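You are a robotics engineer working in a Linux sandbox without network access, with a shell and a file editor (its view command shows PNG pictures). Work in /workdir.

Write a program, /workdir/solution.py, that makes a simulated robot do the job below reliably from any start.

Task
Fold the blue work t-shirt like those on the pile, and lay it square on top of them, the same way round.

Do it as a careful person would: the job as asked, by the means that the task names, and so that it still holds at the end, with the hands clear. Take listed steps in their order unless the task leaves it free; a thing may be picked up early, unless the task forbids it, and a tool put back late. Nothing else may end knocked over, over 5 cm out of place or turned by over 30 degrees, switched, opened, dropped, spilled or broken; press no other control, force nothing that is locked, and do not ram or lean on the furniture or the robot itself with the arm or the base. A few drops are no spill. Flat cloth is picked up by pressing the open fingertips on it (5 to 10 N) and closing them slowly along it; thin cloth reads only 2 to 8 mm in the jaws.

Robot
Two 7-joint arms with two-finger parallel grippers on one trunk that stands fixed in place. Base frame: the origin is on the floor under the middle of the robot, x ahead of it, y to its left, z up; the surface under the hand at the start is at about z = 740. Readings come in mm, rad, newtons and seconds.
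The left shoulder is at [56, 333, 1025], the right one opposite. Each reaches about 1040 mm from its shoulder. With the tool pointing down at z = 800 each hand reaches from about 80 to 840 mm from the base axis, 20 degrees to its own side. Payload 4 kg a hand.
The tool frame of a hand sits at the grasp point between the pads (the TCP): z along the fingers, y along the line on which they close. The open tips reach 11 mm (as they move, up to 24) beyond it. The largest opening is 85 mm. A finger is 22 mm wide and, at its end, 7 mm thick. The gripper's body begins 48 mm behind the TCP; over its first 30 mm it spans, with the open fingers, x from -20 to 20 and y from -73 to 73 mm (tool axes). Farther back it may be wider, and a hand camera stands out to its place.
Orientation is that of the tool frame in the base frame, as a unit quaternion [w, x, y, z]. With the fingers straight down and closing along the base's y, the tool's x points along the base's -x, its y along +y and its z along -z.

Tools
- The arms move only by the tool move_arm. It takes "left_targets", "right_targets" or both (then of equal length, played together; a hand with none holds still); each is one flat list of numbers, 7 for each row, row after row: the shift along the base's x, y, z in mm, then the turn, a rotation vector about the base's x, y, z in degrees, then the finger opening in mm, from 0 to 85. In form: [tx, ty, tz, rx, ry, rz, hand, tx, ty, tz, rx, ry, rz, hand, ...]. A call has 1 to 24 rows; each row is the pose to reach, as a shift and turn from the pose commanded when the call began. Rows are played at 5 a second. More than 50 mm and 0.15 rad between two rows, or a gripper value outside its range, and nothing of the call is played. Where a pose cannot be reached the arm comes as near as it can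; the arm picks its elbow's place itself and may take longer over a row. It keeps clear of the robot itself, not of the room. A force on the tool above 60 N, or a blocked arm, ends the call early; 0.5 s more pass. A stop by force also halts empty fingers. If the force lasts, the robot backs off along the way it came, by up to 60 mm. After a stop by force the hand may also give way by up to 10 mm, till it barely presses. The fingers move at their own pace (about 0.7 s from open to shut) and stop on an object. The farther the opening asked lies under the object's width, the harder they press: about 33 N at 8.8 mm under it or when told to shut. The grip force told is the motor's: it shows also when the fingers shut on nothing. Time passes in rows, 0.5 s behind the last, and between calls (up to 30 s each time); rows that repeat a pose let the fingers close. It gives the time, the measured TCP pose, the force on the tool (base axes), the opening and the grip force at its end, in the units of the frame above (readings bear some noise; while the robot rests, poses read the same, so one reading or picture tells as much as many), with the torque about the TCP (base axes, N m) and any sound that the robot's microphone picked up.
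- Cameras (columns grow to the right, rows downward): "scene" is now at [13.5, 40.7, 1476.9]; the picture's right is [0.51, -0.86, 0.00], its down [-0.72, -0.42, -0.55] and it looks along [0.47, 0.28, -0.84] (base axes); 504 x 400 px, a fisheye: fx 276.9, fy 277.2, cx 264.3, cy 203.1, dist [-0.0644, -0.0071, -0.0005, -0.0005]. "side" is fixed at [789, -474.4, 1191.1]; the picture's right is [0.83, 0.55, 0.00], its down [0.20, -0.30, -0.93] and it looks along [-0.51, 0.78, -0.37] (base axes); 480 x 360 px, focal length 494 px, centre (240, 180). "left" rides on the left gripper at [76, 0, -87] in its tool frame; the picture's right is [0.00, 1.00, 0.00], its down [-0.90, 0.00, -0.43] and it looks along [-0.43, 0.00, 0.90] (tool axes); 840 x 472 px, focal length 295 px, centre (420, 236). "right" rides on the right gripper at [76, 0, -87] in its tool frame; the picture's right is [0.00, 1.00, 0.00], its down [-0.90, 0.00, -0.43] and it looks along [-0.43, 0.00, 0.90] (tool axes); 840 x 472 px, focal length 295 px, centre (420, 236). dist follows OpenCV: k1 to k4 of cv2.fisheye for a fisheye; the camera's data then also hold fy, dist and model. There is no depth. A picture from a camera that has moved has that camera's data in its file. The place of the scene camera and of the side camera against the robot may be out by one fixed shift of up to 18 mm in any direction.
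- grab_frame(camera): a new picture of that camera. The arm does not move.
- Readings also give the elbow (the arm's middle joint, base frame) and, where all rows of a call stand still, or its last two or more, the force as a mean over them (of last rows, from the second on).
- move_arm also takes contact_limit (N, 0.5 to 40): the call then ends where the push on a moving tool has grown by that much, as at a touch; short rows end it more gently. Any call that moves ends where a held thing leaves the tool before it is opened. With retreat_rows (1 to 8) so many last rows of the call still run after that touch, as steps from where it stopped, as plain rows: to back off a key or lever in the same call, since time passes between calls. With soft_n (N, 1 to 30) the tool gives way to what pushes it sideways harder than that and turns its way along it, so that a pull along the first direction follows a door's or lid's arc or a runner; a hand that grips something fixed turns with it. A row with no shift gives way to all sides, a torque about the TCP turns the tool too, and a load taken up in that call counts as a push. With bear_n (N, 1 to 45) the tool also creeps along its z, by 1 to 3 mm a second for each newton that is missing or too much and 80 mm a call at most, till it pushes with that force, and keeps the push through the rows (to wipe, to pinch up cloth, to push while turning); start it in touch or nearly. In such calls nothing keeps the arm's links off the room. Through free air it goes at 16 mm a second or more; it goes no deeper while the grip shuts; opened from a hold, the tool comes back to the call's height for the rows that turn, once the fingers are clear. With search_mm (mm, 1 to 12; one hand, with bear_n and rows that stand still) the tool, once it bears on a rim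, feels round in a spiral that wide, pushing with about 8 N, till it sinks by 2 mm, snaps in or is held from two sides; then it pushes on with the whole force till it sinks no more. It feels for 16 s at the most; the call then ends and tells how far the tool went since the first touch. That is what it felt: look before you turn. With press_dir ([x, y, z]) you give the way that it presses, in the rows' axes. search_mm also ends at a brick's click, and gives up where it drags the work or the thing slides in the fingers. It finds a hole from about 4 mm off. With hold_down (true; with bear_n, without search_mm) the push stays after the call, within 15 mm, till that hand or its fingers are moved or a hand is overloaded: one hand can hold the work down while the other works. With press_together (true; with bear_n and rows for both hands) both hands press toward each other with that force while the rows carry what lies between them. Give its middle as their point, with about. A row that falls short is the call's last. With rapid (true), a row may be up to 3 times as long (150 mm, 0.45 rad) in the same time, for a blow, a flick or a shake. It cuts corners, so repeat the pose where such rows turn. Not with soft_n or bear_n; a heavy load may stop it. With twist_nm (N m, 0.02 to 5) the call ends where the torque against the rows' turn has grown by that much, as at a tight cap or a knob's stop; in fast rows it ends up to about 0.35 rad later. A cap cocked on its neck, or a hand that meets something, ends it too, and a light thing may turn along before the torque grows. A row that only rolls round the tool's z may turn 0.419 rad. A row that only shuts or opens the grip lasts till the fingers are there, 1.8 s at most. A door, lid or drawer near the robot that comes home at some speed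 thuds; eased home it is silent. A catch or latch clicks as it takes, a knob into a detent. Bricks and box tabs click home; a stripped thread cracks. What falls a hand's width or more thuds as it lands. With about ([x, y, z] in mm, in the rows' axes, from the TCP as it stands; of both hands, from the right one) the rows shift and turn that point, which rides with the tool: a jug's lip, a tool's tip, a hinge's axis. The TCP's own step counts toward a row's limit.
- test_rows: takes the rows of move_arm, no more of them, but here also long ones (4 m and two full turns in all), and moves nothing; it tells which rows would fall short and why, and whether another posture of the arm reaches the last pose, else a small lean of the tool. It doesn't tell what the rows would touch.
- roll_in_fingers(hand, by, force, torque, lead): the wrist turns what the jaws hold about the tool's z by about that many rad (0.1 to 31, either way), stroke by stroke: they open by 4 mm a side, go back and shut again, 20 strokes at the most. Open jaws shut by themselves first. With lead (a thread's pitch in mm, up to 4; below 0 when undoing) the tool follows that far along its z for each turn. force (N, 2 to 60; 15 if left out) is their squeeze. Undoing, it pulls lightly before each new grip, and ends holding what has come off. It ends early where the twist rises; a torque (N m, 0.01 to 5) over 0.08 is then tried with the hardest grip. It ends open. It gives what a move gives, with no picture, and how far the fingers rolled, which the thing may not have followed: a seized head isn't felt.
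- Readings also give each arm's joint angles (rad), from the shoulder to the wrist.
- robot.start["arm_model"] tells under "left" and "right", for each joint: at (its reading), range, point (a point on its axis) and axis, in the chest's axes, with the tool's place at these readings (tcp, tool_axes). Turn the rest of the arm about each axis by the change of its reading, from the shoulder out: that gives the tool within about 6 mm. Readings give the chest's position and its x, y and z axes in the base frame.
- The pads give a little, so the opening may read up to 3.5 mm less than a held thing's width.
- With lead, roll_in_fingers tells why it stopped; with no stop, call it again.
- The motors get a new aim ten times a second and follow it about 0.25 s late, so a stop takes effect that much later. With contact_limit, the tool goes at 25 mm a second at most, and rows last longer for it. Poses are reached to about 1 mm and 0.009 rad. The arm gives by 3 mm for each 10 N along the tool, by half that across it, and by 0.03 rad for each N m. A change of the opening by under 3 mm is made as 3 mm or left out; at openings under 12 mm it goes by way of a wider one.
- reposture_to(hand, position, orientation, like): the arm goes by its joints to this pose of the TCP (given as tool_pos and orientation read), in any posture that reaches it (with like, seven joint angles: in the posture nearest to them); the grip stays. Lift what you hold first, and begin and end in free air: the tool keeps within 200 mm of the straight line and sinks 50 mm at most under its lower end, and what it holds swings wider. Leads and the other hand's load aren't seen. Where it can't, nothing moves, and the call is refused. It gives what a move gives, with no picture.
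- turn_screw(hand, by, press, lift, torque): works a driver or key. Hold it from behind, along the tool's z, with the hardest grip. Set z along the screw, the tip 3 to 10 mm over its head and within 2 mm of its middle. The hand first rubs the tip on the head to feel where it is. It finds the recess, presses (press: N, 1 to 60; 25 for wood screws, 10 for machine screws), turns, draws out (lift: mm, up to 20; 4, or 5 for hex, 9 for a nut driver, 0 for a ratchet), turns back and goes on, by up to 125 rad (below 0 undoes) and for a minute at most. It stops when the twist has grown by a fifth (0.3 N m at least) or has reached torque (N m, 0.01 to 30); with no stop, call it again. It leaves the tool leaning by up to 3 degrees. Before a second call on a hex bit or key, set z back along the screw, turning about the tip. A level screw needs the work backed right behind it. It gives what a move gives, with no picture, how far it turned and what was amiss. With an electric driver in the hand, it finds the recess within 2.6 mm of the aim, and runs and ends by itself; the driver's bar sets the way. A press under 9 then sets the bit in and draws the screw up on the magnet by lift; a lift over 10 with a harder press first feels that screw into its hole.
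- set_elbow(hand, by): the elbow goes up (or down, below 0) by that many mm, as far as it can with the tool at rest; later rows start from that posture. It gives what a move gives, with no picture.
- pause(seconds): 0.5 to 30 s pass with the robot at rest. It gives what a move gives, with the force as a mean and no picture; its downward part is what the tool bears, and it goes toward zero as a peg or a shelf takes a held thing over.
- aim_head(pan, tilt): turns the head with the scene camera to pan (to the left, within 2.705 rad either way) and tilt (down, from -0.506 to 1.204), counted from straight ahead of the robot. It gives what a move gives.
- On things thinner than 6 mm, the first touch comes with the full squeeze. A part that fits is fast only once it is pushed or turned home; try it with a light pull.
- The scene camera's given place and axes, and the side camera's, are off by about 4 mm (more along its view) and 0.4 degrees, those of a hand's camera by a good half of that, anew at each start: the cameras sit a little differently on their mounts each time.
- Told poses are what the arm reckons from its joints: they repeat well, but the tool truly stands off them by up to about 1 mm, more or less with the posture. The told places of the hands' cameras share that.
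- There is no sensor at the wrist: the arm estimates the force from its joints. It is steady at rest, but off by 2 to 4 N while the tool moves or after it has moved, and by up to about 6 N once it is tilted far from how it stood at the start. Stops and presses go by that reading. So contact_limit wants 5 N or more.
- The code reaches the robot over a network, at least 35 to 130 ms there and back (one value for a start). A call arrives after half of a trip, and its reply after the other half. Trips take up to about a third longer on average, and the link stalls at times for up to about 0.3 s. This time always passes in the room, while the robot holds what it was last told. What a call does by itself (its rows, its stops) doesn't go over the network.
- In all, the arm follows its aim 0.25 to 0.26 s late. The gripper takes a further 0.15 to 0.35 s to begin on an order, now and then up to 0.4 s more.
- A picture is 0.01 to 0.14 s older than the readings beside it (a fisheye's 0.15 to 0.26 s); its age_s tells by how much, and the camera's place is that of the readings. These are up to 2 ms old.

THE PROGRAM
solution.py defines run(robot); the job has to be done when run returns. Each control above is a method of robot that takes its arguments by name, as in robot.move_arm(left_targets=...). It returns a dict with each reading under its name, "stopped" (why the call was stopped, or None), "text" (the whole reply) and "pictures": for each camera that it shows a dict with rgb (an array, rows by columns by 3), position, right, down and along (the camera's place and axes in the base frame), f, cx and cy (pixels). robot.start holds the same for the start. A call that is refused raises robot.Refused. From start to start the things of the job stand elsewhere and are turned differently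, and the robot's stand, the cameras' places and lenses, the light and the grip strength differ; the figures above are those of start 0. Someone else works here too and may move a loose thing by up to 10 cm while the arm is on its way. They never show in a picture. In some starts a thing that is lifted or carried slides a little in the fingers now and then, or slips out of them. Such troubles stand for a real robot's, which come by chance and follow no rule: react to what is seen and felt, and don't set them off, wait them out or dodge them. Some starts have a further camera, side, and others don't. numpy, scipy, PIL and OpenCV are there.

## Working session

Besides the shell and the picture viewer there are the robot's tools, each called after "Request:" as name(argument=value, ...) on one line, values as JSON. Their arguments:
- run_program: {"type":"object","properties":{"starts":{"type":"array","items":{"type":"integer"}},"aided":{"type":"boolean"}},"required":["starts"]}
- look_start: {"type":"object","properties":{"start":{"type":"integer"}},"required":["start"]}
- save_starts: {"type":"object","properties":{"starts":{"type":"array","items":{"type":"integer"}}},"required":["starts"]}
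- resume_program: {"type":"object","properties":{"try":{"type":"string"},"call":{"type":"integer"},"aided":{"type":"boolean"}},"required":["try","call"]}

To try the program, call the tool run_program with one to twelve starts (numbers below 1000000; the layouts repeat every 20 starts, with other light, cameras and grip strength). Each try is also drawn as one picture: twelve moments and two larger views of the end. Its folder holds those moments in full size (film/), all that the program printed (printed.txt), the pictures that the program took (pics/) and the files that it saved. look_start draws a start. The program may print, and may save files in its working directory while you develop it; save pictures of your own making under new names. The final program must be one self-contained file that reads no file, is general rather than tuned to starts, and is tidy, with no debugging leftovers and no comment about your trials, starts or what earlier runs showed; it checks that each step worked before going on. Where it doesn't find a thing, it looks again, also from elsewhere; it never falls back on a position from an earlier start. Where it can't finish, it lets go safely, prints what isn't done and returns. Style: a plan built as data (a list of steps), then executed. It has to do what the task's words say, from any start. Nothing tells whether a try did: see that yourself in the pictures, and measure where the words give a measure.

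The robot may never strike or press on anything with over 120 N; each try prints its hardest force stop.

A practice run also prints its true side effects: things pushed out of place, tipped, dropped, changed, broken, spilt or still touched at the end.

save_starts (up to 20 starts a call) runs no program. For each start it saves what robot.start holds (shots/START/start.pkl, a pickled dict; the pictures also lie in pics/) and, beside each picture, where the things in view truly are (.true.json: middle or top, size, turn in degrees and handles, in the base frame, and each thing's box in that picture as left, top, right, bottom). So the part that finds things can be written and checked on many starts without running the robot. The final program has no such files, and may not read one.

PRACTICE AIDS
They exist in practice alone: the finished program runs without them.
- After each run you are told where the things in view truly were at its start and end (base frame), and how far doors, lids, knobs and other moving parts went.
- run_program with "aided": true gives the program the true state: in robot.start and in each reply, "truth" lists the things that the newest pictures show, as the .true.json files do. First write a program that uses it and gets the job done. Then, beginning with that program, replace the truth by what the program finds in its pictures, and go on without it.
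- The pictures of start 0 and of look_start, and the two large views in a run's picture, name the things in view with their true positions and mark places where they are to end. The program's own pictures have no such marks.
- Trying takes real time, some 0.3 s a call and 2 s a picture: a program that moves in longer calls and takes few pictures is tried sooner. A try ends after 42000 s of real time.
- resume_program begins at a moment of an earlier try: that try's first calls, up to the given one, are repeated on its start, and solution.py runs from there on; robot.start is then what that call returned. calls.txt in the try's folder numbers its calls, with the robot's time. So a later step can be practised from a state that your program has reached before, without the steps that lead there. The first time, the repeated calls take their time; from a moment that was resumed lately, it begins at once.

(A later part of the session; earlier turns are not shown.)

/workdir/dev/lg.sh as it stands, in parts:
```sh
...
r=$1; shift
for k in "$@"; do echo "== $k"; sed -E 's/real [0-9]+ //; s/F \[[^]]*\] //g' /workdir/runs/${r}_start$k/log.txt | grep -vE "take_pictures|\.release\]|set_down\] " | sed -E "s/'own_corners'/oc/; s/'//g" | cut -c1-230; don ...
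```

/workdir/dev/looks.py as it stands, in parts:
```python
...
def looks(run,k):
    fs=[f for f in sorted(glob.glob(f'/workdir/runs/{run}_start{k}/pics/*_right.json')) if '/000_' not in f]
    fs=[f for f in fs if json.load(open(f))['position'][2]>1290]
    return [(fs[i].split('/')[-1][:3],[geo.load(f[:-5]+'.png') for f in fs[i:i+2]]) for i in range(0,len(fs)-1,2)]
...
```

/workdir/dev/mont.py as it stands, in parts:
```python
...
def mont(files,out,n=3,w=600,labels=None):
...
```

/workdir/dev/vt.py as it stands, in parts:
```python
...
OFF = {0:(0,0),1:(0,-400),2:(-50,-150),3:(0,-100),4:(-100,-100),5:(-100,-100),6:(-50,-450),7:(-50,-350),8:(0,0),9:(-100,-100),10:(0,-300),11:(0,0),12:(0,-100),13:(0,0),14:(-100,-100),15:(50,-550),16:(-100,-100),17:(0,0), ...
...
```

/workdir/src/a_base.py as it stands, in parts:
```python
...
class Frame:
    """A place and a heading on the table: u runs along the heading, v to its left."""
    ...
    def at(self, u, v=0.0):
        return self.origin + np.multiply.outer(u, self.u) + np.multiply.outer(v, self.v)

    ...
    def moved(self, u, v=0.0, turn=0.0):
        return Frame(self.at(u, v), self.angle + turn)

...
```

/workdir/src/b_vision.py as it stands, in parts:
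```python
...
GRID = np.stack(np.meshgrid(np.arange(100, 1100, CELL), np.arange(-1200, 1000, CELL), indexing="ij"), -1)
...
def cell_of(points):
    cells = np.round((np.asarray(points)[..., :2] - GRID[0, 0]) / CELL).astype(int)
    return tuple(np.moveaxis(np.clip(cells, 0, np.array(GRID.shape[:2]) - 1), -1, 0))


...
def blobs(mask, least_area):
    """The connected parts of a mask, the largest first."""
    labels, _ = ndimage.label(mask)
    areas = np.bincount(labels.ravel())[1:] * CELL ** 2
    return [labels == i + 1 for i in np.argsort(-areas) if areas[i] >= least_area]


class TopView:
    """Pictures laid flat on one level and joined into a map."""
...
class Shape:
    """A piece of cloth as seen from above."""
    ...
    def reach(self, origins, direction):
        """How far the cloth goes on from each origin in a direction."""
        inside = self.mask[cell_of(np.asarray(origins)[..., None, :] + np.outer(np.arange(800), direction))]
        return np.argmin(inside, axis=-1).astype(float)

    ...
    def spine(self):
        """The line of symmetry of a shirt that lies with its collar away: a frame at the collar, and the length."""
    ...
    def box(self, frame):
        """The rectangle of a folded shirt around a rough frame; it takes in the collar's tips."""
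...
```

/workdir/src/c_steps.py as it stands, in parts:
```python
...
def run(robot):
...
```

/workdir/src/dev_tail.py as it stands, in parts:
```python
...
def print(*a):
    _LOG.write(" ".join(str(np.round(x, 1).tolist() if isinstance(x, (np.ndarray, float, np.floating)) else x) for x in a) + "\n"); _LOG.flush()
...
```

View /workdir/runs/031_start135/film.png

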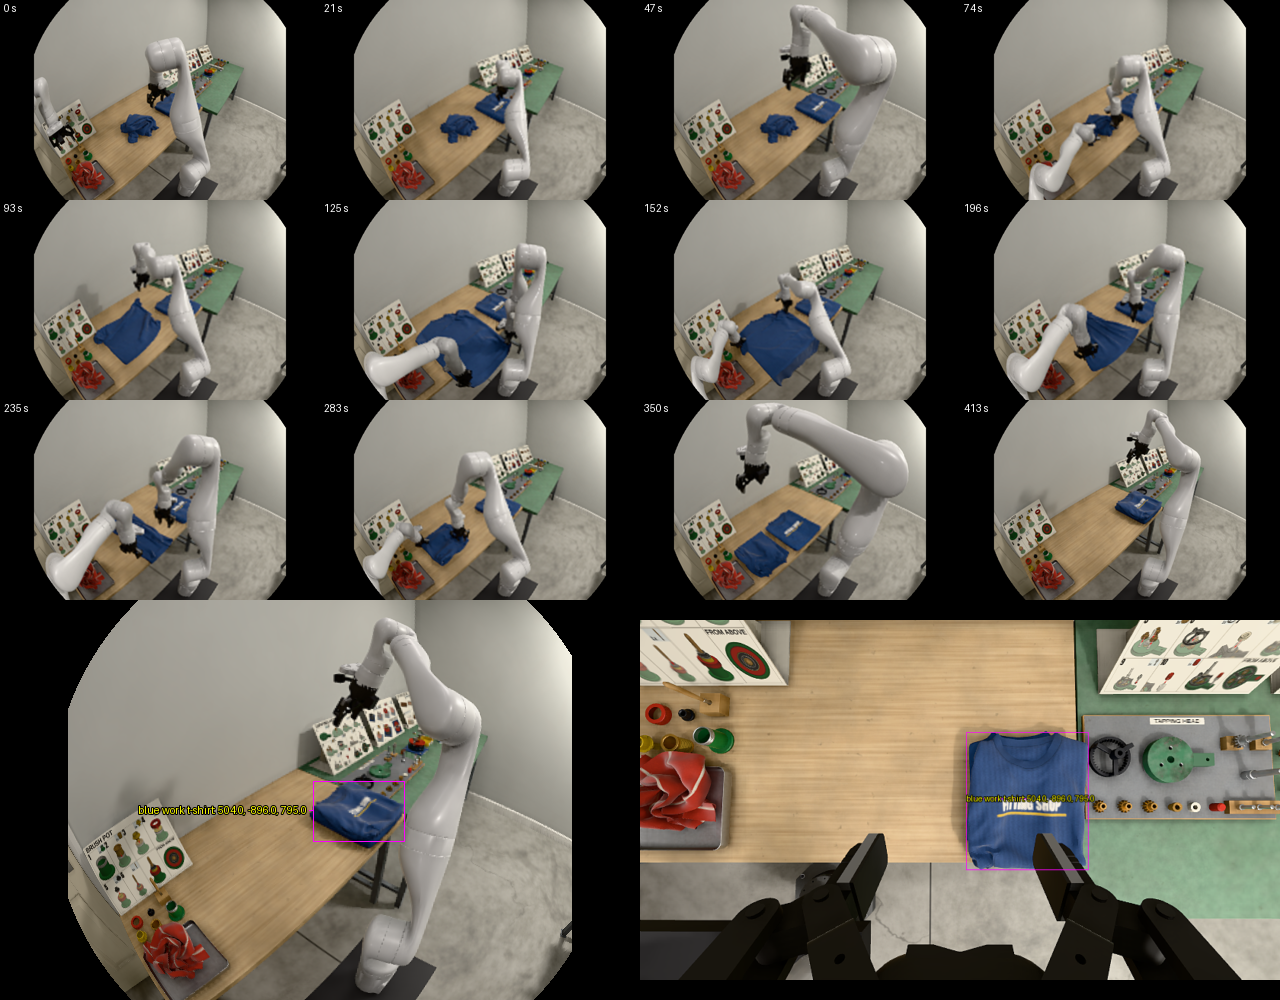

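```bash
cd /workdir && cat > dev/lens.py <<'X'
# usage: lens.py RUN_start ... : sizes at every look
exec(open('/workdir/dev/looks.py').read().split("if __name__")[0])
for a in sys.argv[1:]:
    r,k=a.split('_'); k=int(k); dx,dy=OFF[k%20]; L=looks(r,k); out=[]; hd=0; n=0
    pb=Shape([m for m in blobs(TopView(L[1][1],769).cloth,30000) if m[cell_of((481+dx,-352+dy))]][0]).box(Frame((481+dx,-352+dy),0))
    for name,P in L[6:]:
        v=TopView(P,745); ms=[m for m in blobs(v.cloth,50000)]
        m=max(ms,key=lambda m:GRID[m][:,1].mean()); sh=Shape(m)
        if n>=3: break
        f,ln=sh.spine()
        if ln>480: out.append(f'{name}: L{ln:.0f} a{f.angle:.0f} hem{f.at(-ln)[0]-dx:.0f}'); hd=f.angle
        else:
            b=sh.box(Frame(sh.centre,[hd,-90,-180][n])); out.append(f'{name}: {b.length:.0f}x{b.width:.0f} a{b.frame.angle:.0f}'); n+=1
    v=TopView(L[-1][1],790); m=[m for m in blobs(v.cloth,30000) if m[cell_of((481+dx,-352+dy))]]
    if m: b=Shape(m[0]).box(pb.frame); out.append(f'END {b.length:.0f}x{b.width:.0f}')
    print(a,f'pile {pb.length:.0f}x{pb.width:.0f} |',' | '.join(out),flush=True)
X
python3 dev/lens.py 028_100 028_101 028_102 028_104 028_115 028_119 031_122 031_123 031_127 031_130 031_135; nproc
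```

```text
028_100 pile 360x276 | 091: L642 a-2 hem337 | 111: L645 a-5 hem331 | 128: 344x245 a-2 | 140: 347x250 a-88 | 152: 356x247 a-178 | END 366x264
028_101 pile 360x277 | 093: L610 a1 hem291 | 107: L663 a2 hem328 | 126: L662 a2 hem326 | 143: 345x241 a1 | 157: 352x245 a-89 | 169: 357x240 a-177 | END 375x269
028_102 pile 359x278 | 092: L646 a-6 hem338 | 112: L646 a-6 hem336 | 128: 351x255 a-6 | 141: 354x260 a-88 | 153: 362x257 a-178 | END 407x341
028_104 pile 359x276 | 093: L640 a-6 hem342 | 113: L634 a-6 hem350 | 129: 340x232 a-4 | 142: 347x234 a-88 | 154: 346x230 a-177 | END 362x265
028_115 pile 360x284 | 094: L539 a3 hem288 | 105: L690 a-0 hem289 | 125: L683 a-0 hem295 | 146: 335x239 a-1 | 160: 341x246 a-88 | 172: 344x249 a-179 | END 341x269
028_119 pile 358x278 | 096: L633 a-8 hem328 | 116: L641 a-5 hem318 | 134: 342x240 a-3 | 147: 348x247 a-88 | 160: 350x243 a-178 | END 360x268
031_122 pile 362x277 | 090: L639 a-5 hem331 | 110: L648 a-6 hem322 | 128: 351x274 a-6 | 140: 351x276 a-88 | 152: 369x266 a-178 | END 384x280
031_123 pile 357x276 | 096: L644 a-5 hem347 | 116: L651 a-8 hem340 | 130: L656 a-8 hem336 | 147: 350x274 a-8 | 159: 356x273 a-88 | 171: 367x271 a-177 | END 380x289
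031_127 pile 360x276 | 093: L647 a-4 hem332 | 113: L653 a-7 hem325 | 129: L655 a-5 hem327 | 146: 348x268 a-1 | 159: 350x270 a-90 | 172: 352x268 a-178 | END 368x275
031_130 pile 355x274 | 089: L624 a-8 hem302 | 100: L629 a-5 hem347 | 120: L645 a-7 hem333 | 139: 340x289 a-7 | 152: 346x290 a-86 | 164: 352x293 a-175 | END 364x295
031_135 pile 358x284 | 094: L519 a-3 hem288 | 105: L667 a0 hem285 | 125: L668 a-0 hem279 | 146: 321x265 a-1 | 159: 326x280 a-89 | 171: 329x279 a-177 | END 348x295
2
```

```bash
cd /workdir && PAD=1 python3 dev/looks.py 031 5 320 122:4:14 127:4:14 && cp v/m.png v/m2.png
```

```text
(no output)
```

View /workdir/v/m2.png

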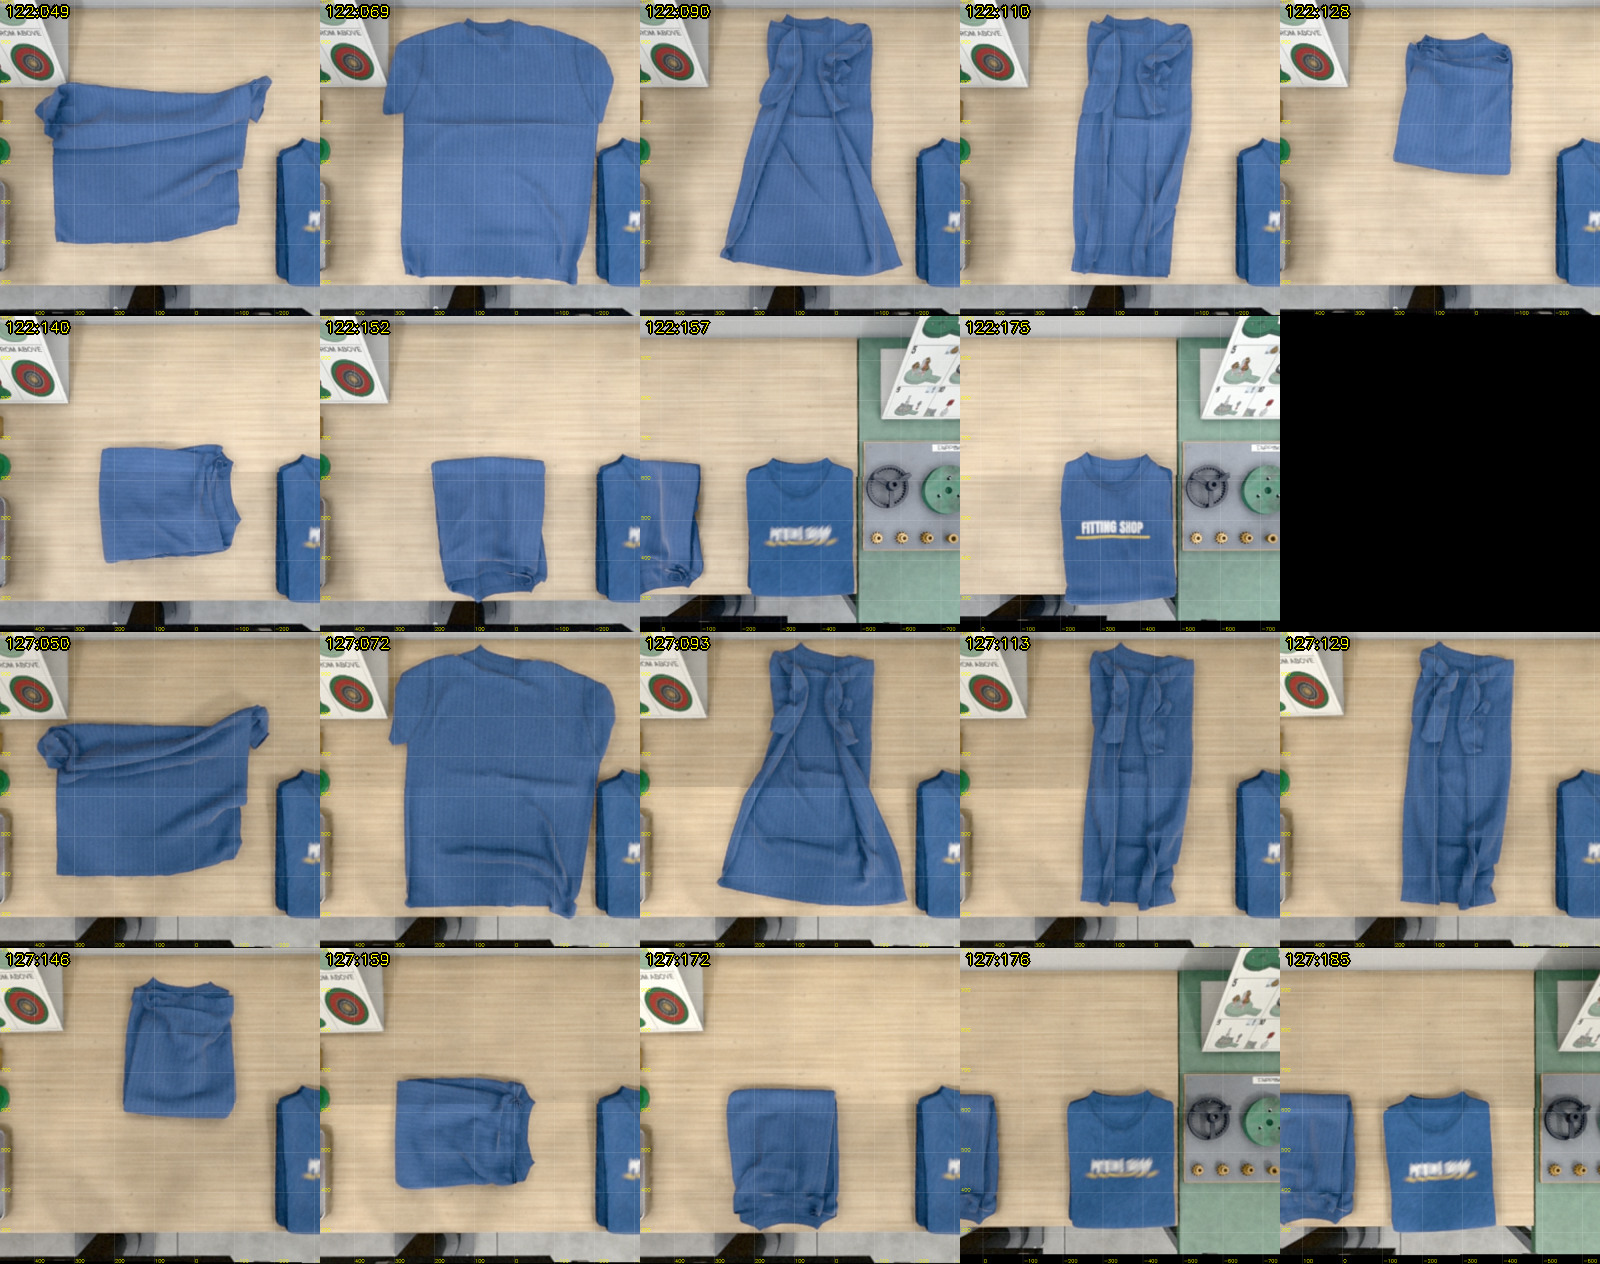

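```bash
cd /workdir && for r in 026 027 028; do for d in runs/${r}_start*; do echo "== $d"; grep -A2 "lay_face_down.carry" $d/log.txt | grep -E "carry|truth" | sed -E 's/real [0-9]+ //; s/F \[[^]]*\] //g' | cut -c1-250; done; done 2>/dev/null | head -120; python3 dev/ends.py 028 390 100 101 104 119 | grep end
```

```text
== runs/026_start80
45 [lay_face_down.carry] t 106.8  | l [962, 231, 1419] lean 90 w 2.0 g 30.9 | r [943, -171, 1417] lean 87 w 3.6 g 32.1
47 [lay_face_down.carry] t 108.2  | l [962, 231, 1419] lean 90 w 2.0 g 30.8 | r [943, -171, 1417] lean 87 w 3.6 g 32.5
49 [lay_face_down.carry] t 114.5  | l [353, 259, 759] lean 0 w 2.0 g 30.8 | r [335, -142, 758] lean 0 w 3.6 g 31.8
== runs/026_start81
46 [lay_face_down.carry] t 103.1  | l [890, -158, 1409] lean 111 w 1.9 g 16.3 | r [880, -561, 1412] lean 78 w 4.1 g 33.9
48 [lay_face_down.carry] t 104.3  | l [890, -158, 1409] lean 111 w 1.9 g 16.8 | r [880, -561, 1412] lean 78 w 4.1 g 33.6
50 [lay_face_down.carry] t 110.8  | l [355, -147, 828] lean 1 w 1.9 g 17.1 | r [345, -550, 832] lean 0 w 3.7 g 33.8
51 [lay_face_down.carry] t 112.2  | l [280, -145, 749] lean 6 w 1.9 g 17.1 | r [270, -548, 753] lean 0 w 3.7 g 33.9
== runs/026_start82
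45 [lay_face_down.carry] t 103.3  | l [910, 74, 1413] lean 84 w 1.1 g 14.1 | r [892, -327, 1411] lean 75 w 3.5 g 28.5
47 [lay_face_down.carry] t 104.7  | l [910, 74, 1413] lean 84 w 1.1 g 13.9 | r [892, -327, 1411] lean 75 w 3.5 g 28.6
49 [lay_face_down.carry] t 108.1 stopped in row 13 (left hand): the held thing left the tool; the commanded pose  | l [606, 88, 1087] lean 4 w 0.0 g 5.4 | r [588, -314, 1085] lean 0 w 3.3 g 29.0
106 [lay_face_down.carry] t 222.4 stopped in row 10 (right hand): the held thing left the tool; the commanded pose | l [569, 201, 1042] lean 0 w 4.0 g 28.6 | r [499, -174, 1043] lean 0 w 0.0 g 11.0
== runs/026_start84
45 [lay_face_down.carry] t 97.2  | l [872, 107, 1413] lean 77 w 2.0 g 24.2 | r [838, -293, 1415] lean 68 w 4.0 g 31.6
47 [lay_face_down.carry] t 98.4  | l [872, 107, 1413] lean 77 w 2.0 g 24.3 | r [838, -293, 1414] lean 68 w 4.0 g 30.8
49 [lay_face_down.carry] t 104.0  | l [265, 159, 753] lean 4 w 2.0 g 24.0 | r [230, -241, 755] lean 18 w 4.0 g 31.1
== runs/026_start95
47 [lay_face_down.carry] t 116.3  | l [840, -229, 1411] lean 111 w 2.3 g 22.0 | r [839, -631, 1412] lean 75 w 4.0 g 26.9
49 [lay_face_down.carry] t 117.2  | l [840, -229, 1411] lean 111 w 2.3 g 21.7 | r [839, -631, 1412] lean 75 w 4.0 g 26.4
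50 [lay_face_down.carry] t 123.1  | l [279, -229, 804] lean 9 w 2.3 g 22.3 | r [279, -631, 806] lean 0 w 3.6 g 27.2
51 [lay_face_down.carry] t 124.8  | l [230, -229, 753] lean 18 w 2.3 g 22.2 | r [229, -633, 753] lean 0 w 3.6 g 26.7
== runs/026_start99
46 [lay_face_down.carry] t 107.3 stopped in row 22 (left hand): the held thing left the tool; the commanded pose  | l [832, -218, 1398] lean 100 w 0.0 g 13.3 | r [820, -619, 1401] lean 71 w 4.4 g 21.4
== runs/027_start*
== runs/028_start100
46 [lay_face_down.carry] t 104.0  | l [970, 204, 1417] lean 92 w 2.8 g 10.7 | r [939, -183, 1415] lean 86 w 3.2 g 32.8
48 [lay_face_down.carry] t 106.2  | l [970, 204, 1417] lean 92 w 2.8 g 10.6 | r [939, -184, 1417] lean 86 w 3.2 g 32.5
50 [lay_face_down.carry] t 111.7  | l [366, 252, 758] lean 0 w 2.8 g 10.2 | r [336, -136, 756] lean 1 w 3.2 g 32.8
== runs/028_start101
47 [lay_face_down.carry] t 102.2  | l [873, -135, 1411] lean 98 w 2.7 g 11.8 | r [873, -524, 1411] lean 75 w 3.4 g 8.4
49 [lay_face_down.carry] t 103.2  | l [873, -135, 1411] lean 98 w 2.7 g 11.6 | r [873, -523, 1411] lean 75 w 3.4 g 8.7
51 [lay_face_down.carry] t 108.7  | l [292, -135, 778] lean 4 w 2.3 g 11.1 | r [292, -523, 778] lean 0 w 3.0 g 8.6
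52 [lay_face_down.carry] t 109.5  | l [268, -134, 753] lean 6 w 2.3 g 11.2 | r [268, -523, 751] lean 2 w 3.0 g 8.4
== runs/028_start102
46 [lay_face_down.carry] t 101.4  | l [909, 61, 1412] lean 85 w 3.2 g 29.5 | r [891, -328, 1413] lean 75 w 2.8 g 21.4
48 [lay_face_down.carry] t 102.6  | l [909, 61, 1412] lean 85 w 3.2 g 29.5 | r [891, -328, 1413] lean 75 w 2.8 g 21.4
50 [lay_face_down.carry] t 108.1  | l [304, 89, 752] lean 1 w 3.2 g 29.0 | r [287, -300, 753] lean 11 w 2.8 g 21.0
== runs/028_start104
47 [lay_face_down.carry] t 108.3  | l [869, 110, 1412] lean 76 w 3.2 g 7.0 | r [843, -279, 1413] lean 69 w 2.8 g 5.9
49 [lay_face_down.carry] t 109.7  | l [869, 110, 1412] lean 76 w 3.2 g 6.3 | r [843, -279, 1412] lean 69 w 2.8 g 6.1
51 [lay_face_down.carry] t 115.2  | l [265, 151, 752] lean 4 w 3.2 g 6.6 | r [239, -237, 753] lean 16 w 2.8 g 6.0
== runs/028_start115
48 [lay_face_down.carry] t 108.5  | l [841, -223, 1412] lean 111 w 3.0 g 9.6 | r [840, -611, 1411] lean 75 w 3.7 g 33.1
50 [lay_face_down.carry] t 109.3  | l [841, -223, 1411] lean 111 w 3.0 g 10.0 | r [840, -611, 1411] lean 75 w 3.7 g 33.1
51 [lay_face_down.carry] t 115.5  | l [311, -222, 830] lean 4 w 3.0 g 9.2 | r [311, -612, 830] lean 1 w 3.7 g 32.7
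52 [lay_face_down.carry] t 116.6  | l [237, -222, 751] lean 16 w 3.0 g 9.0 | r [236, -611, 751] lean 1 w 3.7 g 32.5
== runs/028_start119
48 [lay_face_down.carry] t 107.8  | l [844, -229, 1411] lean 111 w 2.5 g 22.8 | r [826, -617, 1414] lean 73 w 3.6 g 9.0
50 [lay_face_down.carry] t 109.2  | l [844, -228, 1410] lean 111 w 2.5 g 21.8 | r [826, -617, 1413] lean 73 w 3.6 g 9.2
52 [lay_face_down.carry] t 114.8  | l [297, -202, 811] lean 6 w 2.5 g 22.2 | r [279, -591, 813] lean 0 w 3.1 g 8.2
53 [lay_face_down.carry] t 115.7  | l [247, -200, 758] lean 14 w 2.5 g 22.8 | r [229, -589, 761] lean 0 w 3.1 g 8.8
100 end box 366x264 at [-5.  5.] turn -0.4 | extent u -189 178 v -129 141 | own 368x268 fill 0.93
101 end box 375x268 at [ 3. 13.] turn 1.9 | extent u -186 190 v -125 156 | own 376x280 fill 0.89
104 end box 364x264 at [8. 2.] turn -0.4 | extent u -177 190 v -131 136 | own 368x267 fill 0.92
119 end box 360x267 at [-6. 12.] turn -0.6 | extent u -187 172 v -124 147 | own 358x270 fill 0.93
```

```bash
cd /workdir && cat > /tmp/hang.py <<'X'
import sys,cv2,numpy as np,glob
sys.path.insert(0,'/workdir/dev'); from mont import mont
ims=[];lab=[]
for k in (100,101,102,104,115,119):
    fs=sorted(glob.glob(f'/workdir/runs/028_start{k}/pics/*_scene.png'))[1:3]
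    for f in fs:
        im=cv2.imread(f); ims.append(cv2.resize(im[:, 40:470],None,fx=1.2,fy=1.2)); lab.append(f'{k}:{f[-13:-10]}')
mont(ims,'/workdir/v/m.png',4,400,lab)
X
python3 /tmp/hang.py; PAD=0 python3 - <<'X'
import subprocess
subprocess.run("cp v/m.png v/m1.png; python3 dev/looks.py 028 6 266 100:4:6 101:4:6 102:4:6 104:4:6 115:4:6 119:4:6",shell=True,cwd='/workdir',env={k:v for k,v in __import__('os').environ.items() if k!='PAD'})
X
```

```text
(no output)
```

View /workdir/v/m1.png

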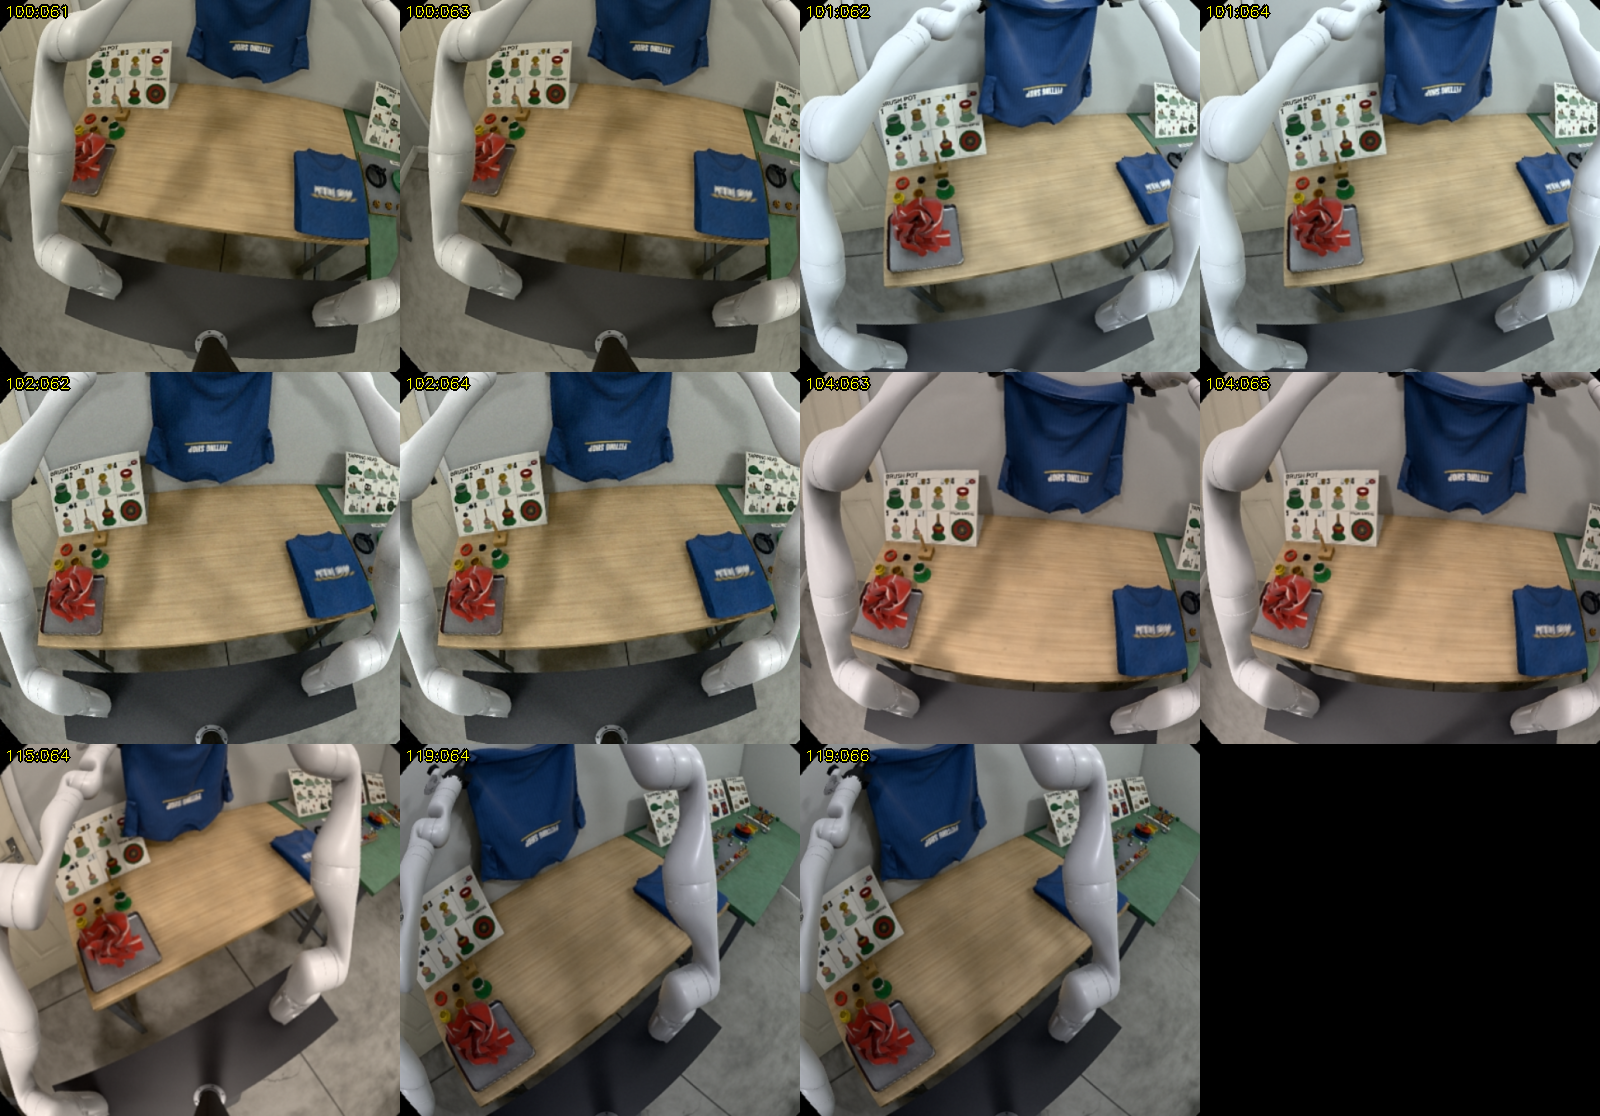

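View /workdir/v/m.png

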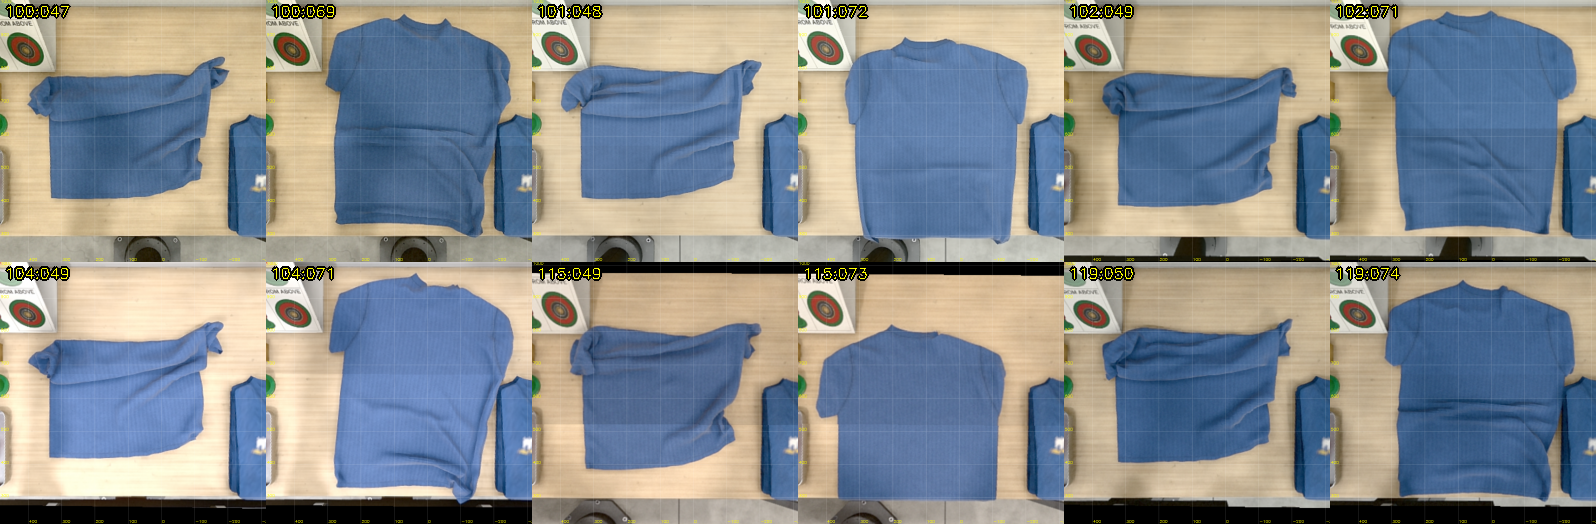

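```bash
cd /workdir && cat > /tmp/w.py <<'X'
exec(open('/workdir/dev/looks.py').read().split("if __name__")[0])
for a in sys.argv[1:]:
    a,n=a.split(':'); r,k=a.split('_'); L=dict(looks(r,int(k)))
    v=TopView(L[n],745); sh=Shape(max(blobs(v.cloth,50000),key=lambda m:GRID[m][:,1].mean())); f,ln=sh.spine()
    u=-ln*np.linspace(0.08,0.95,18); l,rr=(sh.reach(f.at(u),s*f.v) for s in (1,-1))
    w=f.moved(-0.53*ln); e=[np.median(sh.reach(w.at(np.arange(-70,71,10.)),s*w.v)) for s in (1,-1)]
    print(a,n,'W',' '.join(f'{x:3.0f}' for x in l+rr),'waist',e,'\n              C',' '.join(f'{x:3.0f}' for x in (l-rr)/2))
X
python3 /tmp/w.py 031_122:110 031_123:116 031_126:124 031_127:113 031_130:120 031_135:125
```

```text
031_122 110 W 263 265 262 259 263 270 275 281 277 272 271 267 260 259 253 249 242 243 waist [np.float64(138.0), np.float64(135.0)] 
              C  10   6   4   0  -6  -3  -2  -2   0   1   2   0   2   2   0  -4  -8  -8
031_123 116 W 260 265 261 256 252 252 249 247 252 254 255 252 254 253 253 252 254 254 waist [np.float64(123.0), np.float64(132.0)] 
              C  23  20  10   5   0  -3  -6  -8  -7  -5  -0   3   1   2   4  -2  -8 -11
031_126 124 W 264 264 257 253 248 243 235 224 213 215 225 235 235 233 223 233 235 239 waist [np.float64(107.0), np.float64(116.0)] 
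              C  34  28  22  18  11   2  -2  -5 -10  -2  -4  -0   2   2   6  -0  -2  -6
031_127 113 W 261 261 258 254 251 247 251 252 252 253 255 251 246 246 239 227 223 234 waist [np.float64(125.0), np.float64(128.0)] 
              C  24  22  18  14  10   2   0  -2  -2  -2  -0  -0   0   0   0   2   2  -5
031_130 120 W 281 279 273 267 264 261 249 253 256 252 248 250 247 241 240 236 230 233 waist [np.float64(126.0), np.float64(127.0)] 
              C  10  10   8   6   3  -2  -4  -2   0   0   0   0   2   4   1  -1  -2  -6
031_135 125 W 269 271 265 261 247 249 245 245 239 235 231 227 231 231 227 231 235 235 waist [np.float64(113.0), np.float64(122.0)] 
              C  10   4   4   2   4  -0  -4  -4  -6  -4  -2   2  -2   0   4   0  -2  -6
```

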